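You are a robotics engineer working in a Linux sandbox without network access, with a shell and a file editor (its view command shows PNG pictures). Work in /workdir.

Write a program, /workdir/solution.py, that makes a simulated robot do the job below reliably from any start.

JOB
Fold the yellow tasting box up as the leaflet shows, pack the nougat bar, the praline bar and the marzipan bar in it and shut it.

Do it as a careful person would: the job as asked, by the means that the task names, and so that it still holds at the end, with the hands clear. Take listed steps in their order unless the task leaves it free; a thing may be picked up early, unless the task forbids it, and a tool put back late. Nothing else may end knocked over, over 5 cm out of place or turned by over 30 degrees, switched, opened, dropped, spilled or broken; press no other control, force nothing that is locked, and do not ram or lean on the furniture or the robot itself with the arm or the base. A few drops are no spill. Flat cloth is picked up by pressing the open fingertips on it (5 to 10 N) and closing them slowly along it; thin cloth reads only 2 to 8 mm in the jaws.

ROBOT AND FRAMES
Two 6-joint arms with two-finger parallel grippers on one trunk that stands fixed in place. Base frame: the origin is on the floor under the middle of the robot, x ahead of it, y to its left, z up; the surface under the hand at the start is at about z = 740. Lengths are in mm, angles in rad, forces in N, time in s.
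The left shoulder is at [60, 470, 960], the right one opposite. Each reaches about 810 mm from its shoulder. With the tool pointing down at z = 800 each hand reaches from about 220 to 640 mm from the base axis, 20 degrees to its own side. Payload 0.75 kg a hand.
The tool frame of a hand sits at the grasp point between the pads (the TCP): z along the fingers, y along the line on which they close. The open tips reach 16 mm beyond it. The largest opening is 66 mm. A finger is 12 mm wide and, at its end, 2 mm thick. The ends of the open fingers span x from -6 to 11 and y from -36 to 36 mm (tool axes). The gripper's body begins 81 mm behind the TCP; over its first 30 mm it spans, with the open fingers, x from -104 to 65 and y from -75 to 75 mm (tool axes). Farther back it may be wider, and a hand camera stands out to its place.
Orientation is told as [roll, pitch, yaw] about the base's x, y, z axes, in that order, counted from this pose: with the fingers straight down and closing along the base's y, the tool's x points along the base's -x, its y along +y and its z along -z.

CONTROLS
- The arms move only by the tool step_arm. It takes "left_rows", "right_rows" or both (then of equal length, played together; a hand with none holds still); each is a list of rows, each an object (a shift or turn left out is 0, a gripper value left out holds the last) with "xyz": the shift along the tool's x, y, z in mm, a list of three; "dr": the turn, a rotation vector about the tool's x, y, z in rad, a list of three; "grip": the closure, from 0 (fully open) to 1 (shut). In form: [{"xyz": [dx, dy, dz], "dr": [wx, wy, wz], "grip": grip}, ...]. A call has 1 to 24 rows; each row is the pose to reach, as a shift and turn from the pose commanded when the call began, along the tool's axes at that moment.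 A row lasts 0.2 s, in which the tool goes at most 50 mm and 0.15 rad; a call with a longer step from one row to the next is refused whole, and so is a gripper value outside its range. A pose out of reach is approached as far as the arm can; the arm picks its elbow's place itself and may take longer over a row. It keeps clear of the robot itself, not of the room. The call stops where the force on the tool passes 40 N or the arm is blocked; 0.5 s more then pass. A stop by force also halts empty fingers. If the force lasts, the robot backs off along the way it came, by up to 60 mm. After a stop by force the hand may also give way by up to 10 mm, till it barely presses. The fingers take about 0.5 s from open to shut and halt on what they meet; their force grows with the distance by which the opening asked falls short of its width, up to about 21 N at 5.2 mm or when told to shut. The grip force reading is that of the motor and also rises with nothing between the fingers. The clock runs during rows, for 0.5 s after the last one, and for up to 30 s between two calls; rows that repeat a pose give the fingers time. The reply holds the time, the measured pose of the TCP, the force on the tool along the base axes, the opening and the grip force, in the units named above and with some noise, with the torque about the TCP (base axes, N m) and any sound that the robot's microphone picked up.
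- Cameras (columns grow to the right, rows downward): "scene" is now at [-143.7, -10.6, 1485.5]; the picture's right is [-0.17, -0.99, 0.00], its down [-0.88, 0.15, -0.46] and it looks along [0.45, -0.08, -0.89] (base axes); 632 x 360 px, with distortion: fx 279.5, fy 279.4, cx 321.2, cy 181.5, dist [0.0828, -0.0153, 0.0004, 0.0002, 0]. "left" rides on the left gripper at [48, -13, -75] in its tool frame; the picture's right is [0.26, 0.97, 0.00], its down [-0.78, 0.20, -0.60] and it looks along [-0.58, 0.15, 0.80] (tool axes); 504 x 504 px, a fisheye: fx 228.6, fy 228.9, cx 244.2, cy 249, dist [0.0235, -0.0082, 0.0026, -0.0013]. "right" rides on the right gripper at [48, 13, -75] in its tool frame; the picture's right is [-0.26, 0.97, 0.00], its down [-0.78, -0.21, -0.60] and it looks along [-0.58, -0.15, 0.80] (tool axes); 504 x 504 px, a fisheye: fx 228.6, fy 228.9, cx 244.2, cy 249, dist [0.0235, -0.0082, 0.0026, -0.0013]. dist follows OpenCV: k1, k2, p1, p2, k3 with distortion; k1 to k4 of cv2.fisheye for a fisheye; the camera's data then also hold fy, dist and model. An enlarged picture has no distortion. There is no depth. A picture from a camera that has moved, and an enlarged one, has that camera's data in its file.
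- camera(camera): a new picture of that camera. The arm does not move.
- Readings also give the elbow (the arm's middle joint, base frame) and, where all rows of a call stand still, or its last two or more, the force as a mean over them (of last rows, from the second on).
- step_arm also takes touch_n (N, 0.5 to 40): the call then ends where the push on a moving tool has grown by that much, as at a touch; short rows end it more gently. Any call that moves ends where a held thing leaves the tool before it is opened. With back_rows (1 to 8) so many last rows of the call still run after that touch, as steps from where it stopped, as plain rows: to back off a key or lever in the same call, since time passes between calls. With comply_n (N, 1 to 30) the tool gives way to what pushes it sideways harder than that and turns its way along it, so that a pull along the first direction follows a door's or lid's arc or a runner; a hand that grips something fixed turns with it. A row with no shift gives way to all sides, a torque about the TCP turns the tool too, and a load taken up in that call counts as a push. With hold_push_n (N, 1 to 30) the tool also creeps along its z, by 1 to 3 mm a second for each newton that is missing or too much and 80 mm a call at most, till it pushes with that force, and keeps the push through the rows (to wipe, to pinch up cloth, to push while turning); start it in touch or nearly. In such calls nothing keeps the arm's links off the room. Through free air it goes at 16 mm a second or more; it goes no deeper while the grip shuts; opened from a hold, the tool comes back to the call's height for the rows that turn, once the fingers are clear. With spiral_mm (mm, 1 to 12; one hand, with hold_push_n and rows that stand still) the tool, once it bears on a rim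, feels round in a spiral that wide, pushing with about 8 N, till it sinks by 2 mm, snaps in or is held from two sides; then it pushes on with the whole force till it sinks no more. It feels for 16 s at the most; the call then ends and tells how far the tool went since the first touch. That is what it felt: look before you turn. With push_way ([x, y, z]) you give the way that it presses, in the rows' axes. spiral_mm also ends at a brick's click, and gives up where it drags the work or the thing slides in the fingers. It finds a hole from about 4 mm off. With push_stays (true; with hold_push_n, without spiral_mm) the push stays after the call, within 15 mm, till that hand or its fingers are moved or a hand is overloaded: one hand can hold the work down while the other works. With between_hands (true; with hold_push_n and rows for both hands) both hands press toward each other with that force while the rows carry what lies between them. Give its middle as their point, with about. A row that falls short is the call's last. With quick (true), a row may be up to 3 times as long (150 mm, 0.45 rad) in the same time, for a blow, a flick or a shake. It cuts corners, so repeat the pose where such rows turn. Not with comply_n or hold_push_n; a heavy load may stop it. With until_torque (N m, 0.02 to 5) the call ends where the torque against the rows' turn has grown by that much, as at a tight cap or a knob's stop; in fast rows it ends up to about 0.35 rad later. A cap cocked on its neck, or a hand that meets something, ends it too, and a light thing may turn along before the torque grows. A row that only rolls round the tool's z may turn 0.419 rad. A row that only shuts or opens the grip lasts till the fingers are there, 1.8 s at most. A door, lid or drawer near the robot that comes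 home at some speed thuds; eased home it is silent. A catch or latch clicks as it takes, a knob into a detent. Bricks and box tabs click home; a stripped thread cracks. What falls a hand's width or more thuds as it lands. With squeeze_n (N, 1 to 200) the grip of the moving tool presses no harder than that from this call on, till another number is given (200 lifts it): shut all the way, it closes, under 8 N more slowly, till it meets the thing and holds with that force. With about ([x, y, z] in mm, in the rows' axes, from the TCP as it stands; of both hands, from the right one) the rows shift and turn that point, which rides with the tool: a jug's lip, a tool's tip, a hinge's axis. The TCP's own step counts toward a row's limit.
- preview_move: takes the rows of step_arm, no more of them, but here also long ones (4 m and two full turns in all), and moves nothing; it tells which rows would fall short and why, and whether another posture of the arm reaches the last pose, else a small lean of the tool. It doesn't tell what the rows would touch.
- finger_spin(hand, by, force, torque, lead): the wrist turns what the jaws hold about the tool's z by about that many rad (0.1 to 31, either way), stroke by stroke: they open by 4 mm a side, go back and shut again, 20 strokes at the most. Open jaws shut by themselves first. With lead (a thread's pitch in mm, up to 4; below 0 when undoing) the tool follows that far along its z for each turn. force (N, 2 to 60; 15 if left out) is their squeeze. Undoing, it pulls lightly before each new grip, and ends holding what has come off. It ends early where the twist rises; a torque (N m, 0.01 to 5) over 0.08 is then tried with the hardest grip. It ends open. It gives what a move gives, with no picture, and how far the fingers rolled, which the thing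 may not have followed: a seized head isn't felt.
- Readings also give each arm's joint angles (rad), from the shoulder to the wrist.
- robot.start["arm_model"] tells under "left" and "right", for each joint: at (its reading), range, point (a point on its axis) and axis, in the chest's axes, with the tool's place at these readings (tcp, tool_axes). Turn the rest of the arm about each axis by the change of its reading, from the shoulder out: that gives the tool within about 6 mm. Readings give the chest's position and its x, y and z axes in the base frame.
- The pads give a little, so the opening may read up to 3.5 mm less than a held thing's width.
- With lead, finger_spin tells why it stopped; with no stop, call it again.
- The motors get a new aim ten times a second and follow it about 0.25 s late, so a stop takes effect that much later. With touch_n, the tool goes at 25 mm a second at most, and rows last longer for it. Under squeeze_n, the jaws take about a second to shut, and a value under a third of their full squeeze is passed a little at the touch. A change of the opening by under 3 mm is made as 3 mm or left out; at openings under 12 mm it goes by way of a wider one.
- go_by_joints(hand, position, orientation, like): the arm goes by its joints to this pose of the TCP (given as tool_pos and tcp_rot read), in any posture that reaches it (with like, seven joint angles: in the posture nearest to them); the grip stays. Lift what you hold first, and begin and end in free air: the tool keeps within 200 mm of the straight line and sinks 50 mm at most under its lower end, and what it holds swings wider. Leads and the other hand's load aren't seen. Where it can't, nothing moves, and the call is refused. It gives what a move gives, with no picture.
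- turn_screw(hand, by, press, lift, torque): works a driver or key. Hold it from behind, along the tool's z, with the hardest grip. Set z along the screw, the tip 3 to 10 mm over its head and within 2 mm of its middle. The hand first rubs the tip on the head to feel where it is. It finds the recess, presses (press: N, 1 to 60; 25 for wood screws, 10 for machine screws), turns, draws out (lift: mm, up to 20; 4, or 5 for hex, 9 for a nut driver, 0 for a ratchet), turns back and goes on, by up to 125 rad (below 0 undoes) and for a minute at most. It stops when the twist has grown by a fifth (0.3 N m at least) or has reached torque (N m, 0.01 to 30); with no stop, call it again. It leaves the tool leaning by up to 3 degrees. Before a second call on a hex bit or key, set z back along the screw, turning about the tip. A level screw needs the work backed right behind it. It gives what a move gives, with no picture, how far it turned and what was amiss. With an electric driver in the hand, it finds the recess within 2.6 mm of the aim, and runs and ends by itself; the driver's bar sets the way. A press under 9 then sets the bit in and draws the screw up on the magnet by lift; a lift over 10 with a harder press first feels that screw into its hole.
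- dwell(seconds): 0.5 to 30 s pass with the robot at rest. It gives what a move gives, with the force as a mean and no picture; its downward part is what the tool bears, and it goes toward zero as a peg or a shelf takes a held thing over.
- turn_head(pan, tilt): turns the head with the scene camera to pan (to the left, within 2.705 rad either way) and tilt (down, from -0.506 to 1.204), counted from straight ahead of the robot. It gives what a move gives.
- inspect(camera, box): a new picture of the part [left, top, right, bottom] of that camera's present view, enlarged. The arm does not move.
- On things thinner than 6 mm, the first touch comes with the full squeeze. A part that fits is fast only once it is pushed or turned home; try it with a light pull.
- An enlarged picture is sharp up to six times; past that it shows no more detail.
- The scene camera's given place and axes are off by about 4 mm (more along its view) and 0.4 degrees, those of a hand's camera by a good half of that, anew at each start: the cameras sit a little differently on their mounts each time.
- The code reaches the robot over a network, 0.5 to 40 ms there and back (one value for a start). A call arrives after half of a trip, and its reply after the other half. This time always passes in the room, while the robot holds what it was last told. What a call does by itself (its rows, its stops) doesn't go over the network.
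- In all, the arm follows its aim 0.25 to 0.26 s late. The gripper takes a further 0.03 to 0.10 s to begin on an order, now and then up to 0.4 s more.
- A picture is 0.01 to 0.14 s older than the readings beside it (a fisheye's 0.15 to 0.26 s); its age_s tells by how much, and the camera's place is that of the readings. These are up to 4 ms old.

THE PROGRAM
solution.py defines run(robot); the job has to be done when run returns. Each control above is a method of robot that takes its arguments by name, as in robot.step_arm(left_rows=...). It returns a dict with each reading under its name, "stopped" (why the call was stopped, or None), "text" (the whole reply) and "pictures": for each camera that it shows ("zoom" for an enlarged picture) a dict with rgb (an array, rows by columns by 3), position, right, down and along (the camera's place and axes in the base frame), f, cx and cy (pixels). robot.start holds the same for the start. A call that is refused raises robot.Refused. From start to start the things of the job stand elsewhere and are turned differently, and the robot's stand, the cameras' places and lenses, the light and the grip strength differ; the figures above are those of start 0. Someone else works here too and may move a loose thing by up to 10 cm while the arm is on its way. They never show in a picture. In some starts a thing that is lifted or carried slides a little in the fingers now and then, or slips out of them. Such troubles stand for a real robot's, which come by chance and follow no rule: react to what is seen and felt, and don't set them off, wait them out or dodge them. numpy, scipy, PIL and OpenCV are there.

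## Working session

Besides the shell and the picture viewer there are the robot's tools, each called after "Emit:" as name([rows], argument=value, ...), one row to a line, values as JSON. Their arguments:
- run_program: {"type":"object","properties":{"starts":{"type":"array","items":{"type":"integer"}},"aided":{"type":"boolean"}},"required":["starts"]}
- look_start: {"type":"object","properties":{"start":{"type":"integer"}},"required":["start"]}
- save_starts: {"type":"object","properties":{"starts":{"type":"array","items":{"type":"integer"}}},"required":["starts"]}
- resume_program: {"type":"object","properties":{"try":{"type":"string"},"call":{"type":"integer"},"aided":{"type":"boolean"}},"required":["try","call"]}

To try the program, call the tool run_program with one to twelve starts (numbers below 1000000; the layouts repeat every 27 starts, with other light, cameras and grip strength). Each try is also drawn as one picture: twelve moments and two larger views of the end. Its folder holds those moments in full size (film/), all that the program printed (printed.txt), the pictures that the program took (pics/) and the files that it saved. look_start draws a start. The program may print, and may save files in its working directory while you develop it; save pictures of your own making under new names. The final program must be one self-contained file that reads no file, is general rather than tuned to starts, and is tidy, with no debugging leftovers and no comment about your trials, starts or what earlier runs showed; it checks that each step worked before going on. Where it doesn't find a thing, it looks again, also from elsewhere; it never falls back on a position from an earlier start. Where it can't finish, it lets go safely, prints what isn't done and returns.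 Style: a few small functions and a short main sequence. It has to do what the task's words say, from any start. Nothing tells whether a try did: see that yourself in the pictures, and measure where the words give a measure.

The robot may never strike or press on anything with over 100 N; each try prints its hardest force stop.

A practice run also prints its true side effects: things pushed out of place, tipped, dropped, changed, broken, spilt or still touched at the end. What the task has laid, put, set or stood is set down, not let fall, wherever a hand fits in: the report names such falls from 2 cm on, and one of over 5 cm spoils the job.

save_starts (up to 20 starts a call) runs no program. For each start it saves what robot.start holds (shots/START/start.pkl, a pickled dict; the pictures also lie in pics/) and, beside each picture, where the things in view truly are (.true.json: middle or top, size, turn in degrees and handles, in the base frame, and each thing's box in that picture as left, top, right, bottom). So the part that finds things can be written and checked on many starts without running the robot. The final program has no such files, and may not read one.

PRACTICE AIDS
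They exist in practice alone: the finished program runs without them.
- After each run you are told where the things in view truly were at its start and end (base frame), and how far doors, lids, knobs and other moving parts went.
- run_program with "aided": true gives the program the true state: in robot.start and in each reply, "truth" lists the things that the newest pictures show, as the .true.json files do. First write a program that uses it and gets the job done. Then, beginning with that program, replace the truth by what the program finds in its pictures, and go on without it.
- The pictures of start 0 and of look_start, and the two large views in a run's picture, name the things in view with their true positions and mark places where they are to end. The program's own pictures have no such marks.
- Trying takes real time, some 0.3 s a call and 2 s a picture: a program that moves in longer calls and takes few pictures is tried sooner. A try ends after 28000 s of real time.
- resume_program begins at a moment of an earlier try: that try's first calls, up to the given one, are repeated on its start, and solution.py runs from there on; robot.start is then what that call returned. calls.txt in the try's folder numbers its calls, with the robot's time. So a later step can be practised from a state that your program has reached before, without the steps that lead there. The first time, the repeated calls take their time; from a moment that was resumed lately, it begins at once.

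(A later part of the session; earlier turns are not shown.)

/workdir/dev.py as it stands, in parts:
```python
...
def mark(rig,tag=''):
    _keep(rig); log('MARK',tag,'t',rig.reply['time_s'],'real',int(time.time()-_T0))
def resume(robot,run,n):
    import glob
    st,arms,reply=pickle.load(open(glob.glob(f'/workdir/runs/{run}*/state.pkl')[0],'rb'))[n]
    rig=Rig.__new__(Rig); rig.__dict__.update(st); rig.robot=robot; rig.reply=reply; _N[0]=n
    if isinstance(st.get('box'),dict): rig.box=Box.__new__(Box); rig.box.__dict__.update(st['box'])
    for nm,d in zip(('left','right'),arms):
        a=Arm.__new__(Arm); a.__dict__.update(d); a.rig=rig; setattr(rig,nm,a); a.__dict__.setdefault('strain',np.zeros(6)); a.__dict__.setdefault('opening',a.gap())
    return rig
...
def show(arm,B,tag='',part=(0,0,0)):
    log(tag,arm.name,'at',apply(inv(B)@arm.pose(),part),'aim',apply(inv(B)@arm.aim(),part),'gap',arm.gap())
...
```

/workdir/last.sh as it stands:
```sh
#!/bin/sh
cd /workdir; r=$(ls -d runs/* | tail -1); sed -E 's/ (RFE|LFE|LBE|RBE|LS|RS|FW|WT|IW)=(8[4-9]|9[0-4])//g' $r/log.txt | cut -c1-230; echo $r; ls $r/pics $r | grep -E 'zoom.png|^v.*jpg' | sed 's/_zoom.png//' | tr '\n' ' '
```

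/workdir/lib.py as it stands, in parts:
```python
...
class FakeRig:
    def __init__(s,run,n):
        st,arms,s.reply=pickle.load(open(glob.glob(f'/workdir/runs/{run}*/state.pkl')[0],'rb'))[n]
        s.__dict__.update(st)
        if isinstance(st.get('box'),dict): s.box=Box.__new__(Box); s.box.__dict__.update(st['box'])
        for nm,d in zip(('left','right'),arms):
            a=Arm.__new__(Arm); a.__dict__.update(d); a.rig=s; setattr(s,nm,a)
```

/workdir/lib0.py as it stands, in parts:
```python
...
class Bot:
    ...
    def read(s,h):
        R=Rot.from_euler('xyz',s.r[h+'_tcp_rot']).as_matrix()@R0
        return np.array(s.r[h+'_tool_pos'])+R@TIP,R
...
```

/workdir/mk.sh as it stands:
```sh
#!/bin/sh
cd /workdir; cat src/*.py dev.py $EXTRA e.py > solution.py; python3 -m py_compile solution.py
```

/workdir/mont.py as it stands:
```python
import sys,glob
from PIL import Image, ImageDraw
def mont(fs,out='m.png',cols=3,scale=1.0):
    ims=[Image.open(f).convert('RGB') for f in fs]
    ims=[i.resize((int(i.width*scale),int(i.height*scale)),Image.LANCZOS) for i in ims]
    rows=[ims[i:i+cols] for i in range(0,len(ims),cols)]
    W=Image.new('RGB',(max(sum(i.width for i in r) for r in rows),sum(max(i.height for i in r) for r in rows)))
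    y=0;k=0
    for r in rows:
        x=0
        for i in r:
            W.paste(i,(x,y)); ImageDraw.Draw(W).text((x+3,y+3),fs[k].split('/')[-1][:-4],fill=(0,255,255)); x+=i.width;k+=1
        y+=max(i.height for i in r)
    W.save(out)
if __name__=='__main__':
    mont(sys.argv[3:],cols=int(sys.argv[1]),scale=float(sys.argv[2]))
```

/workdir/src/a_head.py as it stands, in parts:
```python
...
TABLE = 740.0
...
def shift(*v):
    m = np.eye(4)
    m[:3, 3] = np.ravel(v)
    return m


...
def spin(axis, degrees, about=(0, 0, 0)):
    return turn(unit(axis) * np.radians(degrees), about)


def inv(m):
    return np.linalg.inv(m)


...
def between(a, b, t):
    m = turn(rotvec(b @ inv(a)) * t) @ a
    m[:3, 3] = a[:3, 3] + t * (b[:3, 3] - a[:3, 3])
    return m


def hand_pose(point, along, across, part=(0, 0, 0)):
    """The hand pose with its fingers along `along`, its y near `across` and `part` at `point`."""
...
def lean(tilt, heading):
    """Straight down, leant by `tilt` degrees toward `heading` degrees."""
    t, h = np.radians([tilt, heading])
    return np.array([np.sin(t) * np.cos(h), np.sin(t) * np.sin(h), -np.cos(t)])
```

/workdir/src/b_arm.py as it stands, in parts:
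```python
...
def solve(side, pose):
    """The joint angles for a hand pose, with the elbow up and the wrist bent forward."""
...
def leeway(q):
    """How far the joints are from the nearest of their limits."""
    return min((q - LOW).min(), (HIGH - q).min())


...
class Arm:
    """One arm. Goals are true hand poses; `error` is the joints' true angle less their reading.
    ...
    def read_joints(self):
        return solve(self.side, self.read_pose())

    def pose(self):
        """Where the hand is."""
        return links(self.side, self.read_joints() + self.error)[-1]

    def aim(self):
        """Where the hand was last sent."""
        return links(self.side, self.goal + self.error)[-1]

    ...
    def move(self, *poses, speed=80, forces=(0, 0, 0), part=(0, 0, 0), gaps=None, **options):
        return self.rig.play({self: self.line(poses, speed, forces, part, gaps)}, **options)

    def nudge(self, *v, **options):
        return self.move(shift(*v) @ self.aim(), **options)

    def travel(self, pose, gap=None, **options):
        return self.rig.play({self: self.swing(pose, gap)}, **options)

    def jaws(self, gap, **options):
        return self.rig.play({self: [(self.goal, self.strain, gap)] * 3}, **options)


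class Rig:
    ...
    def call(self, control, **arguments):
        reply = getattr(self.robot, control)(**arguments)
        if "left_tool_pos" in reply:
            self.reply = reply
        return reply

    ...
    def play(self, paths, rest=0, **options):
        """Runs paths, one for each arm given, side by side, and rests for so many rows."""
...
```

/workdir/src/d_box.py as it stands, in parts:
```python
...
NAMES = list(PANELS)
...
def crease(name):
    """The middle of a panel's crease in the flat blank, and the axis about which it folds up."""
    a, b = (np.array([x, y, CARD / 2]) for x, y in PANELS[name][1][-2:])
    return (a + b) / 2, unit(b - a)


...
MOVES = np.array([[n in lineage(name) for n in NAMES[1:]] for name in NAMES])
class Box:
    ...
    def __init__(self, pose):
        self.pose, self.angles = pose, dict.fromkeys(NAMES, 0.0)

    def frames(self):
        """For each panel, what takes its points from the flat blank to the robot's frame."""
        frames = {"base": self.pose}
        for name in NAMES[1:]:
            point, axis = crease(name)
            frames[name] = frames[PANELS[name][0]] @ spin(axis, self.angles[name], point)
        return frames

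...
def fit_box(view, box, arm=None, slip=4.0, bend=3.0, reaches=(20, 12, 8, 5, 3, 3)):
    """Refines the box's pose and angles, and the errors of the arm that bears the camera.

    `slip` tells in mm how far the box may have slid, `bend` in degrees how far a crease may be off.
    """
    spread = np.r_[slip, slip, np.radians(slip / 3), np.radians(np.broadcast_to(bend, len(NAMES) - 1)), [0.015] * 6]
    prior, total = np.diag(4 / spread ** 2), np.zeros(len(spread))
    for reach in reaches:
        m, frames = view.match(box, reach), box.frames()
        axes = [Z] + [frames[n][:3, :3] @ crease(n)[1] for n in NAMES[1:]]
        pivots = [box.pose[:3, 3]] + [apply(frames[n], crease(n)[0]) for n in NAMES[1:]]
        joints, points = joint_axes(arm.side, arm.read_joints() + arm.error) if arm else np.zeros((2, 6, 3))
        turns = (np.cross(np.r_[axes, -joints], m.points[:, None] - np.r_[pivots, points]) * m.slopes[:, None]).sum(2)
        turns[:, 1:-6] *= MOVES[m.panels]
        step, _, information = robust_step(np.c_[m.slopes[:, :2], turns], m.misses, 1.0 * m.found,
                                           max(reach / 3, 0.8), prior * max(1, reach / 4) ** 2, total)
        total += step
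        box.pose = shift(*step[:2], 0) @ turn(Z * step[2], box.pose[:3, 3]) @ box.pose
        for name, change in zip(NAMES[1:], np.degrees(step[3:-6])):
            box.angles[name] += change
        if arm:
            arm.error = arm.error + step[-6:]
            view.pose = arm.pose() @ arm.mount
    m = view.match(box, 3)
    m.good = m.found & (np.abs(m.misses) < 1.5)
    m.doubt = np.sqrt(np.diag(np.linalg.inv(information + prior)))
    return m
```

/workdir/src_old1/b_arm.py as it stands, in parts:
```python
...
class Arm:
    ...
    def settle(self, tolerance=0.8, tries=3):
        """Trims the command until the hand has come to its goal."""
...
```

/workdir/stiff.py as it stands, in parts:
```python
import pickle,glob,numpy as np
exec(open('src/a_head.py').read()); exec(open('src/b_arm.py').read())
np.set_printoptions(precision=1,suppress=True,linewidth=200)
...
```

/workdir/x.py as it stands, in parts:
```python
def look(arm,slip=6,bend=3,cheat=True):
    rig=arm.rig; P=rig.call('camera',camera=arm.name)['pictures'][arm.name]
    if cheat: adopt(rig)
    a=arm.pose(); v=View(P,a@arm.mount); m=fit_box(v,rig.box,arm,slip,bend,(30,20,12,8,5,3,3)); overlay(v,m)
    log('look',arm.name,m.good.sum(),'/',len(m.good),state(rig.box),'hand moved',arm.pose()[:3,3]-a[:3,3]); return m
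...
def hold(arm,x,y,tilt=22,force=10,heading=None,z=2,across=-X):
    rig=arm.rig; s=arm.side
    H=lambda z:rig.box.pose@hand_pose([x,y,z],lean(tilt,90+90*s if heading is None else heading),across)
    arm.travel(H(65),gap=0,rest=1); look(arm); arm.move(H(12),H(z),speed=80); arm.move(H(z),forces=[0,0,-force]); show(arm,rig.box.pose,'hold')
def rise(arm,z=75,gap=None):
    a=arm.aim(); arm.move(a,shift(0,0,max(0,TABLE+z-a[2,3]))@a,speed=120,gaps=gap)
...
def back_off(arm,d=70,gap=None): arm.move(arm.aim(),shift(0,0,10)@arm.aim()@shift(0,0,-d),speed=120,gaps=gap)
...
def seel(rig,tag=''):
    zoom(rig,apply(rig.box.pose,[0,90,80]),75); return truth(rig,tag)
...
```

```bash
cd /workdir
python3 - <<'E'
s=open('src/d_box.py').read()
s=s.replace("self.pose, self.angles = pose, dict.fromkeys(NAMES, 0.0)","self.pose, self.angles = pose, dict.fromkeys(NAMES, 0.0)\n        self.lid_down = False  # pressed on its lid, the box lifts its tray")
s=s.replace('''        frames = {"base": self.pose}
''','''        point, axis = crease("back wall")
        frames = {"base": self.pose @ spin(axis, -self.angles["back wall"] * self.lid_down, point)}
''')
s=s.replace("turns[:, 1:-6] *= MOVES[m.panels]","turns[:, 1:-6] *= MOVES[m.panels] - box.lid_down * MOVES[NAMES.index(\"back wall\")] * 1")
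open('src/d_box.py','w').write(s)
s=open('dev.py').read()
s=s.replace("rig.box.__dict__.update(st['box'])","rig.box.lid_down=False; rig.box.__dict__.update(st['box'])")
open('dev.py','w').write(s)
s=open('lib.py').read()
s=s.replace("s.box.__dict__.update(st['box'])","s.box.lid_down=False; s.box.__dict__.update(st['box'])")
open('lib.py','w').write(s)
s=open('x.py').read()
s+='''
def finger(arm,name,tilt=50,along=0):
    """pose maker: lower finger at distance d from the crease, height z"""
    c,axis=crease(name); o=np.cross(Z,axis); box=arm.rig.box; t=np.radians(tilt)
    def H(d,z,f): return box.pose@hand_pose(c*[1,1,0]+along*axis+d*o+z*Z,-np.sin(t)*o-np.cos(t)*Z,f*o,[0,33.5*f,0])
    f=max((1,-1),key=lambda f:leeway(solve(arm.side,H(20,20,f)))-.2*abs(solve(arm.side,H(20,20,f))[5]))
    return (lambda d,z:H(d,z,f)),[0,33.5*f,0],o
def get_under(arm,name,d,along=0,start=55):
    H,F,o=finger(arm,name,along=along)
    arm.travel(H(start,50),gap=66); arm.move(H(start-3,12),rest=1); look(arm)
    arm.move(H(start-5,1),H(d,1),forces=[0,0,-1],part=F,speed=50); show(arm,arm.rig.box.pose,'under',F)
def sweep(arm,name,r,top,along=0,wait=6):
    rig=arm.rig; H,F,o=finger(arm,name,along=along); look(arm,10); R=rig.box.pose[:3,:3]
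    arm.move(H(r,1),part=F,forces=[0,0,-1]); an=np.radians(np.linspace(20,top,7))
    arm.move(*[H(r*np.cos(a)+1.5*np.sin(a),1.5+r*np.sin(a)-1.5*np.cos(a)) for a in an],forces=[R@(-o*np.sin(a)+Z*np.cos(a))*(1+a) for a in an],part=F)
    rig.call('dwell',seconds=wait); show(arm,rig.box.pose,'over',F); seel(rig,'over')
    arm.move(H(-10,28),H(10,42),H(40,60)); seel(rig,'free')
'''
open('x.py','w').write(s)
E
cat > e.py <<'E'
def experiment(robot):
    rig=resume(robot,'039',253); L,R=rig.left,rig.right; box=rig.box; B=box.pose; G=R.aim()
    H,F,o=finger(L,'left lid wing',along=0); L.travel(H(60,50),gap=66); L.move(H(57,12),rest=1); look(L)
    R.move(B@spin(X,10,np.array([0,-63,0]))@inv(B)@G); L.move(H(50,1),H(10,1),forces=[0,0,-1],part=F,speed=50); seel(rig,'under')
    R.move(G); rig.play({R:[(R.goal,R.strain,30)]*3},squeeze_n=200); rise(R,80); hold(R,10,10,28,18); seel(rig,'held')
    P=lambda a:box.pose@shift(0,95*np.cos(np.radians(a))-95,95*np.sin(np.radians(a)))@inv(box.pose)@H(12,1)
    L.move(*[P(a) for a in (10,20,30,40,48)],rest=10); seel(rig,'lifted'); L.move(*[P(a) for a in (35,20,10)],H(22,1)); seel(rig,'let down'); mark(rig)
    back_off(R); hold(R,35,156,35,18); box.lid_down=True; seel(rig,'held'); sweep(L,'left lid wing',22,158); mark(rig)
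    back_off(R); box.lid_down=False; seel(rig,'released'); get_under(R,'right lid wing',20); hold(L,-30,156,35,18); box.lid_down=True; sweep(R,'right lid wing',22,158)
    back_off(L); box.lid_down=False; seel(rig,'released'); mark(rig)
E
EXTRA="x.py" ./mk.sh
```

```text
(no output)
```

Emit:
resume_program(try="039_start9", call=253, aided=true)

```text
start 9: the program ran to its end; ended at 539 s after 41 calls; force stops 1, the hardest at 40 N; side effects: tasting lid is still touched; picture: runs/048_start9/film.png
truly, at the start (base frame, mm): yellow tasting box middle [389.0, -120.0, 741.0], turned -88.0 degrees; nougat bar middle [434.0, -333.0, 750.0], turned 38.0 degrees; yellow tasting box inside top [391.0, -120.0, 743.0], turned -88.0 degrees; praline bar middle [618.0, -309.0, 750.0], turned 114.0 degrees; marzipan bar middle [544.0, 343.0, 750.0], turned -80.0 degrees; yellow tasting box left front ear middle [305.0, -23.0, 741.0], turned to 0.0 degrees (shut 90.0, open 0.0); yellow tasting box right side middle [393.0, -220.0, 741.0], turned to 0.0 degrees (shut 90.0, open 0.0); yellow tasting box left side middle [386.0, -20.0, 741.0], turned to 0.0 degrees (shut 90.0, open 0.0); yellow tasting box right back ear middle [472.0, -217.0, 741.0], turned to 0.0 degrees (shut 90.0, open 0.0); yellow tasting box right front ear middle [312.0, -222.0, 741.0], turned to 0.0 degrees (shut 90.0, open 0.0); yellow tasting box wall top middle [287.0, -123.0, 741.0], turned to -0.0 degrees (shut 90.0, open 0.0); yellow tasting box front wall middle [309.0, -123.0, 741.0], turned to -0.0 degrees (shut 90.0, open 0.0); yellow tasting box inner wall middle [266.0, -124.0, 741.0], turned to -0.0 degrees (shut 90.0, open 0.0); yellow tasting box right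 lid wing middle [550.0, -205.0, 741.0], turned to 0.0 degrees (shut 90.0, open 0.0); yellow tasting box left back ear middle [465.0, -17.0, 741.0], turned to 0.0 degrees (shut 90.0, open 0.0); yellow tasting box back wall middle [470.0, -117.0, 741.0], turned to -0.0 degrees (shut 90.0, open 0.0)
truly, at the end (base frame, mm): yellow tasting box middle [372.0, 17.0, 761.0], turned -93.0 degrees; nougat bar middle [434.0, -333.0, 750.0], turned 38.0 degrees; yellow tasting box inside top [374.0, 17.0, 762.0], turned -93.0 degrees; praline bar middle [618.0, -309.0, 750.0], turned 114.0 degrees; marzipan bar middle [544.0, 343.0, 750.0], turned -80.0 degrees; yellow tasting box lid middle [524.0, 10.0, 743.0], turned to -0.1 degrees (shut 90.0, open 0.0); yellow tasting box right lid wing middle [523.0, -81.0, 743.0], turned to 1.4 degrees (shut 90.0, open 0.0); yellow tasting box left lid wing middle [531.0, 100.0, 746.0], turned to 14.8 degrees (shut 90.0, open 0.0); yellow tasting box lid flap middle [595.0, 6.0, 744.0], turned to 0.1 degrees (shut 90.0, open 0.0); yellow tasting box back wall middle [449.0, 13.0, 742.0], turned to 19.3 degrees (shut 90.0, open 0.0); yellow tasting box left back ear middle [438.0, 74.0, 760.0], turned to 86.3 degrees (shut 90.0, open 0.0); yellow tasting box right back ear middle [431.0, -47.0, 760.0], turned to 87.6 degrees (shut 90.0, open 0.0); yellow tasting box right side middle [374.0, -65.0, 779.0], turned to 88.7 degrees (shut 90.0, open 0.0); yellow tasting box left side middle [382.0, 98.0, 779.0], turned to 88.7 degrees (shut 90.0, open 0.0); yellow tasting box inner wall middle [327.0, 19.0, 797.0], turned to 93.5 degrees (shut 90.0, open 0.0); yellow tasting box wall top middle [329.0, 19.0, 815.0], turned to 85.4 degrees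 (shut 90.0, open 0.0)
truly, parts that move: yellow tasting box left front ear turns from 90 (shut) to 0 (open) degrees: 0 at the start, 0 to 0 on the way, 0 at the end; yellow tasting box right side turns from 90 (shut) to 0 (open) degrees: 0 at the start, 0 to 88.7 on the way, 88.7 at the end; yellow tasting box left side turns from 90 (shut) to 0 (open) degrees: 0 at the start, 0 to 88.7 on the way, 88.7 at the end; yellow tasting box right back ear turns from 90 (shut) to 0 (open) degrees: 0 at the start, 0 to 87.8 on the way, 87.6 at the end; yellow tasting box right front ear turns from 90 (shut) to 0 (open) degrees: 0 at the start, 0 to 89.5 on the way, 89.4 at the end; yellow tasting box wall top turns from 90 (shut) to 0 (open) degrees: -0 at the start, -0 to 87.4 on the way, 85.4 at the end; yellow tasting box front wall turns from 90 (shut) to 0 (open) degrees: -0 at the start, -0 to 90 on the way, 89.2 at the end; yellow tasting box inner wall turns from 90 (shut) to 0 (open) degrees: -0 at the start, -0 to 93.5 on the way, 93.5 at the end
```

```bash
cd /workdir && ./last.sh
```

```text
#256   TRUE  367,22,-90 tilt 2
#256 look left 170 / 225 366,22,-91 hand moved [-2.8 -2.6 -2.8]
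#259   TRUE under 364,22,-90 tilt 8
#264   TRUE  369,24,-90 tilt 5
#264 look right 152 / 427 367,20,-91 hand moved [ -4.8  -3.6 -10.8]
#266 hold right at [19.1 13.  -6.4] aim [10. 10.  2.] gap 0.0
#267   TRUE held 368,17,-91 LLW=3 BW=6 lid=3
#269   TRUE lifted 368,16,-91 LLW=6 BW=51 lid=8
#271   TRUE let down 368,16,-91 BW=22
#271 MARK  t 510.5 real 58
#274   TRUE  368,17,-91 BW=22
#274 look right 124 / 208 365,21,-92 BW=21 hand moved [1.3 3.1 9.4]
#276 hold right at [ 41.3 157.4   2.1] aim [ 35. 156.   2.] gap 0.0
#277   TRUE held 372,15,-91 tilt 21 BW=20
#278   TRUE  372,15,-91 tilt 21 BW=20
#278 look left 138 / 191 368,14,-92 BW=20 hand moved [ 1.2 -1.3  5. ]
#281 over left at [-49.8 146.5   5.1] aim [-56.2 156.   11.1] gap 65.8
#282   TRUE over 374,11,-93 tilt 20 LLW=15 BW=20
#284   TRUE free 374,11,-93 tilt 20 LLW=15 BW=20
#284 MARK  t 527.6 real 85
#286   TRUE released 370,11,-93 LLW=15 BW=20
#289   TRUE  370,11,-93 LLW=15 BW=20
#289 look right 131 / 223 367,14,-93 BW=19 LLW=15 hand moved [-1.5  0.6 -1. ]
#290 under right at [102.2 158.2   0.1] aim [ 96. 156.   1.] gap 65.9
#292   TRUE  370,11,-93 LLW=15 BW=20
#292 look left 108 / 208 368,10,-93 BW=20 LLW=15 hand moved [-1.1  2.3 -0.6]
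#294 EXC [('experiment', 780), ('hold', 601), ('move', 227), ('play', 276)] Trouble('a move fell short: stopped in row 3 (left hand): the force on the tool passed its limit at 40 N (the readings are from after the stop); the comma
runs/048_start9
v256.jpg v264.jpg v274.jpg v278.jpg v289.jpg v292.jpg 305 313 316 318 324 329 331 333 
```

```bash
cd /workdir && python3 mont.py 3 0.7 runs/048_start9/pics/{316,324,329,331}_zoom.png runs/048_start9/v278.jpg runs/048_start9/v289.jpg; tail -5 runs/048_start9/calls.txt | cut -c1-200
```

```text
290 533.9 s step_arm
291 535.4 s step_arm
292 535.4 s camera
293 537.0 s step_arm
294 538.6 s step_arm
```

View /workdir/m.png

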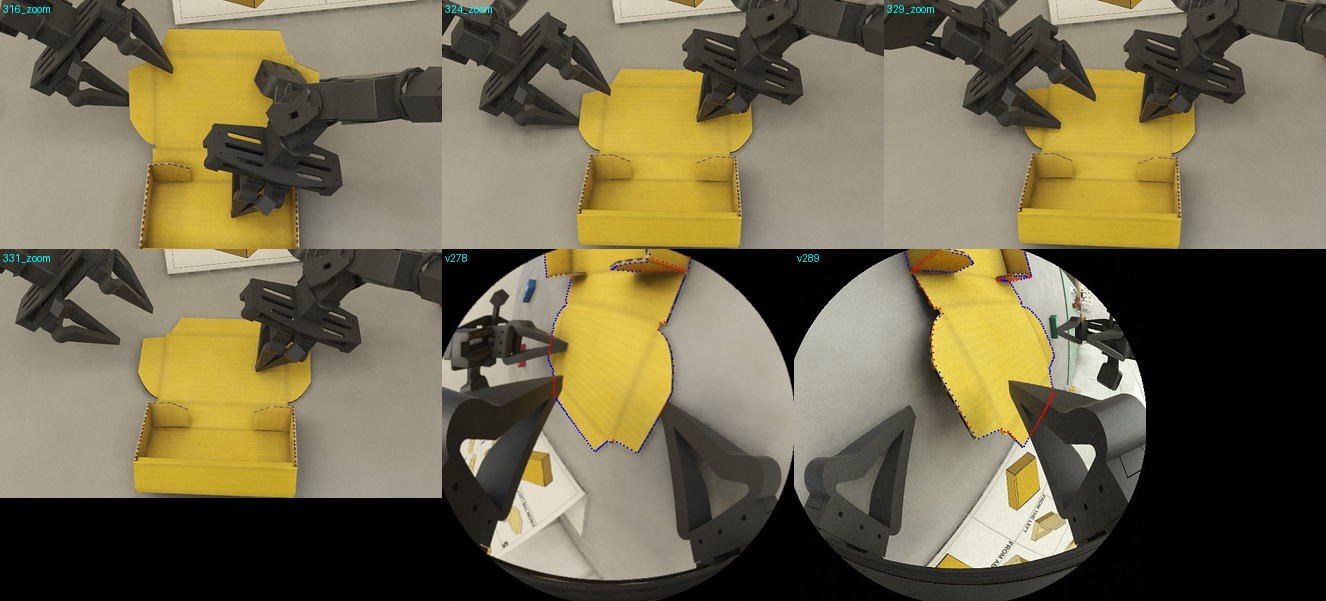

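```bash
cd /workdir
python3 - <<'E'
s=open('src/b_arm.py').read()
s=s.replace('''    def nudge(self''','''    def settle(self):
        """Makes up for what the free hand still lacks of its goal."""
        for _ in range(3):
            if np.linalg.norm(self.aim()[:3, 3] - self.pose()[:3, 3]) < 2:
                break
            self.lead += np.clip(self.goal - self.read_joints(), -0.02, 0.02)
            self.jaws(self.opening, rows=1)

    def nudge(self''')
s=s.replace('''    def jaws(self, gap, **options):
        return self.rig.play({self: [(self.goal, self.strain, gap)] * 3}, **options)''','''    def jaws(self, gap, rows=3, **options):
        return self.rig.play({self: [(self.goal, self.strain, gap)] * rows}, **options)''')
open('src/b_arm.py','w').write(s)
s=open('x.py').read()
s=s.replace("arm.move(H(start-5,1),H(d,1),forces=[0,0,-1],part=F,speed=50); show(arm,arm.rig.box.pose,'under',F)","arm.move(H(start-5,3),H(d,3),speed=50); arm.settle(); arm.move(H(d,1),forces=[0,0,-1],part=F); show(arm,arm.rig.box.pose,'under',F)")
s=s.replace("arm.move(H(r,1),part=F,forces=[0,0,-1]); an=np.radians(np.linspace(20,top,7))","show(arm,rig.box.pose,'start',F); an=np.radians(np.linspace(35,top,7))")
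open('x.py','w').write(s)
E
cat > e.py <<'E'
def experiment(robot):
    rig=resume(robot,'048',271); L,R=rig.left,rig.right; box=rig.box
    H,F,o=finger(L,'left lid wing'); L.move(H(12,3)); L.settle(); L.move(H(12,1),forces=[0,0,-1],part=F); show(L,box.pose,'under',F)
    back_off(R); hold(R,35,156,35,14); box.lid_down=True; seel(rig,'held'); sweep(L,'left lid wing',20,158); mark(rig)
    back_off(R); box.lid_down=False; get_under(R,'right lid wing',12); hold(L,-30,156,35,14); box.lid_down=True; sweep(R,'right lid wing',20,158)
    back_off(L); box.lid_down=False; seel(rig,'released'); mark(rig)
    L.travel(box.pose@hand_pose([-260,100,120],lean(35,0),-X)); G=hand_pose([0,-58,17],-Z,-Y)
    R.travel(box.pose@shift(0,0,70)@G,gap=36,rest=1); look(R); R.move(box.pose@G); R.jaws(0,squeeze_n=8); R.jaws(0)
    B0=box.pose; B1=shift(400,-90,TABLE); R.move(*[between(B0,B1,t)@shift(0,0,1)@G for t in(.25,.5,.75,1)],speed=70); box.pose=B1; R.jaws(30,squeeze_n=200); rise(R,90); seel(rig,'turned'); mark(rig)
    get_under(L,'lid flap',12); hold(R,0,172,35,14,heading=90,across=-Y); box.lid_down=True; sweep(L,'lid flap',20,165); back_off(R); box.lid_down=False; seel(rig,'released'); mark(rig)
E
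EXTRA="x.py" ./mk.sh
```

```text
(no output)
```

Emit:
resume_program(try="048_start9", call=271, aided=true)

```text
start 9: the program ran to its end; ended at 587 s after 59 calls; force stops 1, the hardest at 40 N; side effects: tasting lid is still touched; tasting flap is still touched; picture: runs/049_start9/film.png
truly, at the start (base frame, mm): yellow tasting box middle [389.0, -120.0, 741.0], turned -88.0 degrees; nougat bar middle [434.0, -333.0, 750.0], turned 38.0 degrees; yellow tasting box inside top [391.0, -120.0, 743.0], turned -88.0 degrees; praline bar middle [618.0, -309.0, 750.0], turned 114.0 degrees; marzipan bar middle [544.0, 343.0, 750.0], turned -80.0 degrees; yellow tasting box left front ear middle [305.0, -23.0, 741.0], turned to 0.0 degrees (shut 90.0, open 0.0); yellow tasting box right side middle [393.0, -220.0, 741.0], turned to 0.0 degrees (shut 90.0, open 0.0); yellow tasting box left side middle [386.0, -20.0, 741.0], turned to 0.0 degrees (shut 90.0, open 0.0); yellow tasting box right back ear middle [472.0, -217.0, 741.0], turned to 0.0 degrees (shut 90.0, open 0.0); yellow tasting box right front ear middle [312.0, -222.0, 741.0], turned to 0.0 degrees (shut 90.0, open 0.0); yellow tasting box wall top middle [287.0, -123.0, 741.0], turned to -0.0 degrees (shut 90.0, open 0.0); yellow tasting box front wall middle [309.0, -123.0, 741.0], turned to -0.0 degrees (shut 90.0, open 0.0); yellow tasting box inner wall middle [266.0, -124.0, 741.0], turned to -0.0 degrees (shut 90.0, open 0.0); yellow tasting box right lid wing middle [550.0, -205.0, 741.0], turned to 0.0 degrees (shut 90.0, open 0.0); yellow tasting box left back ear middle [465.0, -17.0, 741.0], turned to 0.0 degrees (shut 90.0, open 0.0); yellow tasting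 box back wall middle [470.0, -117.0, 741.0], turned to -0.0 degrees (shut 90.0, open 0.0)
truly, at the end (base frame, mm): yellow tasting box middle [395.0, -94.0, 761.0], turned 1.0 degrees; nougat bar middle [434.0, -333.0, 750.0], turned 38.0 degrees; yellow tasting box inside top [395.0, -92.0, 762.0], turned 1.0 degrees; praline bar middle [618.0, -309.0, 750.0], turned 114.0 degrees; marzipan bar middle [544.0, 343.0, 750.0], turned -80.0 degrees; yellow tasting box lid middle [391.0, 58.0, 741.0], turned to -0.0 degrees (shut 90.0, open 0.0); yellow tasting box lid flap middle [390.0, 105.0, 752.0], turned to 130.3 degrees (shut 90.0, open 0.0); yellow tasting box left lid wing middle [316.0, 59.0, 755.0], turned to 99.4 degrees (shut 90.0, open 0.0); yellow tasting box back wall middle [393.0, -17.0, 741.0], turned to 18.8 degrees (shut 90.0, open 0.0); yellow tasting box right lid wing middle [480.0, 63.0, 747.0], turned to 23.4 degrees (shut 90.0, open 0.0); yellow tasting box right back ear middle [454.0, -30.0, 760.0], turned to 87.6 degrees (shut 90.0, open 0.0); yellow tasting box left back ear middle [332.0, -33.0, 760.0], turned to 86.3 degrees (shut 90.0, open 0.0); yellow tasting box right side middle [476.0, -86.0, 779.0], turned to 88.7 degrees (shut 90.0, open 0.0); yellow tasting box left side middle [313.0, -90.0, 779.0], turned to 88.7 degrees (shut 90.0, open 0.0); yellow tasting box inner wall middle [396.0, -139.0, 798.0], turned to 95.4 degrees (shut 90.0, open 0.0); yellow tasting box wall top middle [396.0, -137.0, 816.0], turned to 83.4 degrees (shut 90.0, open 0.0)
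truly, parts that move: yellow tasting box left front ear turns from 90 (shut) to 0 (open) degrees: 0 at the start, 0 to 89.4 on the way, 89.4 at the end; yellow tasting box right side turns from 90 (shut) to 0 (open) degrees: 0 at the start, 0 to 88.7 on the way, 88.7 at the end; yellow tasting box left side turns from 90 (shut) to 0 (open) degrees: 0 at the start, 0 to 88.7 on the way, 88.7 at the end; yellow tasting box right back ear turns from 90 (shut) to 0 (open) degrees: 0 at the start, 0 to 87.8 on the way, 87.6 at the end; yellow tasting box right front ear turns from 90 (shut) to 0 (open) degrees: 0 at the start, 0 to 89.5 on the way, 89.4 at the end; yellow tasting box wall top turns from 90 (shut) to 0 (open) degrees: -0 at the start, -0 to 87.4 on the way, 83.4 at the end; yellow tasting box front wall turns from 90 (shut) to 0 (open) degrees: -0 at the start, -0 to 90 on the way, 89.2 at the end; yellow tasting box inner wall turns from 90 (shut) to 0 (open) degrees: -0 at the start, -0 to 95.4 on the way, 95.4 at the end
```

```bash
cd /workdir && ./last.sh
```

```text
#276 under left at [-88.3 159.1   1.5] aim [-88. 156.   1.] gap 65.9
#279   TRUE  368,16,-91 BW=22
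#279 look right 129 / 209 365,20,-92 BW=21 hand moved [2.  3.3 9.6]
#281 hold right at [ 40.7 160.2   2.2] aim [ 35. 156.   2.] gap 0.0
#282   TRUE held 372,10,-90 tilt 20 LLW=10 BW=20
#283   TRUE  372,10,-90 tilt 20 LLW=10 BW=20
#283 look left 128 / 174 367,9,-91 BW=20 LLW=10 hand moved [ 1.1 -0.9  4.6]
#283 start left at [-100.5  159.3    2.1] aim [-98.7 156.    5.3] gap 66.0
#285 over left at [-55.9 153.9   7.4] aim [-58.  156.   10.4] gap 65.8
#286   TRUE over 371,5,-90 tilt 20 LLW=171 BW=20
#288   TRUE free 371,5,-90 tilt 20 LLW=101 BW=20
#288 MARK  t 530.7 real 82
#292   TRUE  366,5,-90 LLW=101 BW=20
#292 look right 137 / 226 367,9,-90 BW=18 LLW=101 hand moved [ 0.4 -0.6 -1.5]
#295 under right at [ 88.3 156.5  -0.7] aim [ 88. 156.   1.] gap 65.8
#297   TRUE  366,5,-90 LLW=101 BW=20
#297 look left 116 / 232 366,6,-90 BW=20 LLW=100 hand moved [0.8 2.8 0.3]
#299 hold left at [-32.6 153.9   4.2] aim [-30. 156.   2.] gap 0.0
#300   TRUE  367,14,-91 tilt 20 RLW=21 LLW=100 BW=20
#300 look right 132 / 187 367,16,-92 BW=20 RLW=23 LLW=100 hand moved [ 3.3 -1.2  2. ]
#300 start right at [ 93.  162.9   1.2] aim [ 92.9 162.    3. ] gap 65.8
#302 over right at [ 73.3 158.6   0.7] aim [ 58.  156.   10.4] gap 66.0
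#303   TRUE over 369,17,-90 tilt 19 RLW=43 LLW=100 BW=19
#305   TRUE free 369,17,-90 tilt 19 LLW=100 BW=20 RLW=23
#307   TRUE released 365,17,-89 LLW=99 RLW=23 BW=19
#307 MARK  t 555.2 real 115
#310   TRUE  365,17,-89 BW=19 LLW=99
#310 look right 123 / 272 367,16,-91 BW=19 RLW=23 LLW=99 hand moved [ 2.4 -1.3  0.9]
#317   TRUE turned 393,-91,1 WT=83 IW=95 BW=19
#317 MARK  t 573.5 real 137
#320   TRUE  393,-91,1 WT=83 IW=95 RLW=23 LLW=99
#320 look left 227 / 351 398,-90,1 WT=83 IW=96 BW=17 RLW=24 LLW=98 hand moved [ 0.3  2.8 -2. ]
#324 under left at [ -0.7 224.    1. ] aim [  0.  223.6   1. ] gap 65.8
#326   TRUE  393,-91,1 LLW=99 RLW=23 BW=19 IW=95 WT=83
#326 look right 73 / 192 398,-89,1 WT=83 IW=95 BW=18 RLW=23 LLW=100 hand moved [-0.1  0.8  1.1]
#328 hold right at [  3.6 169.1   3.8] aim [ -0. 172.   2.] gap 0.0
#329   TRUE  394,-92,1 tilt 19 flap=20 LLW=99 BW=19 RLW=23 IW=95 WT=83
#329 look left 177 / 448 399,-94,2 IW=96 BW=19 flap=20 RLW=24 LLW=99 hand moved [1.1 0.3 1.1]
#329 start left at [  1.2 228.9   2. ] aim [  1.3 227.9   2.1] gap 65.8
#330 EXC [('experiment', 789), ('sweep', 777), ('move', 227), ('play', 284)] Trouble('a move fell short: stopped in row 7 (left hand): the force on the tool passed its limit at 40 N (the readings are from after the stop) (hand on 
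runs/049_start9
v279.jpg v283.jpg v292.jpg v297.jpg v300.jpg v310.jpg v320.jpg v326.jpg v329.jpg 319 330 334 336 352 354 356 367 
```

```bash
cd /workdir && ls && cat mk.sh last.sh && wc -l src/* dev.py x.py e.py
```

```text
__pycache__
an.py
an2.py
cal.pkl
dev.py
e.py
last.sh
lib.py
lib0.py
m.png
m2.png
mk.sh
mont.py
pics
rect.py
rect_raw.png
runs
shots
show.py
solution.py
src
src_old1
start0
stiff.py
t.py
tmpvis.py
top.py
vis0.py
x.py
#!/bin/sh
cd /workdir; cat src/*.py dev.py $EXTRA e.py > solution.py; python3 -m py_compile solution.py
#!/bin/sh
cd /workdir; r=$(ls -d runs/* | tail -1); sed -E 's/ (RFE|LFE|LBE|RBE|LS|RS|FW|WT|IW)=(8[4-9]|9[0-4])//g' $r/log.txt | cut -c1-230; echo $r; ls $r/pics $r | grep -E 'zoom.png|^v.*jpg' | sed 's/_zoom.png//' | tr '\n' ' '
   75 src/a_head.py
  211 src/b_arm.py
   90 src/c_see.py
  159 src/d_box.py
   63 dev.py
  181 x.py
   10 e.py
  789 total
```

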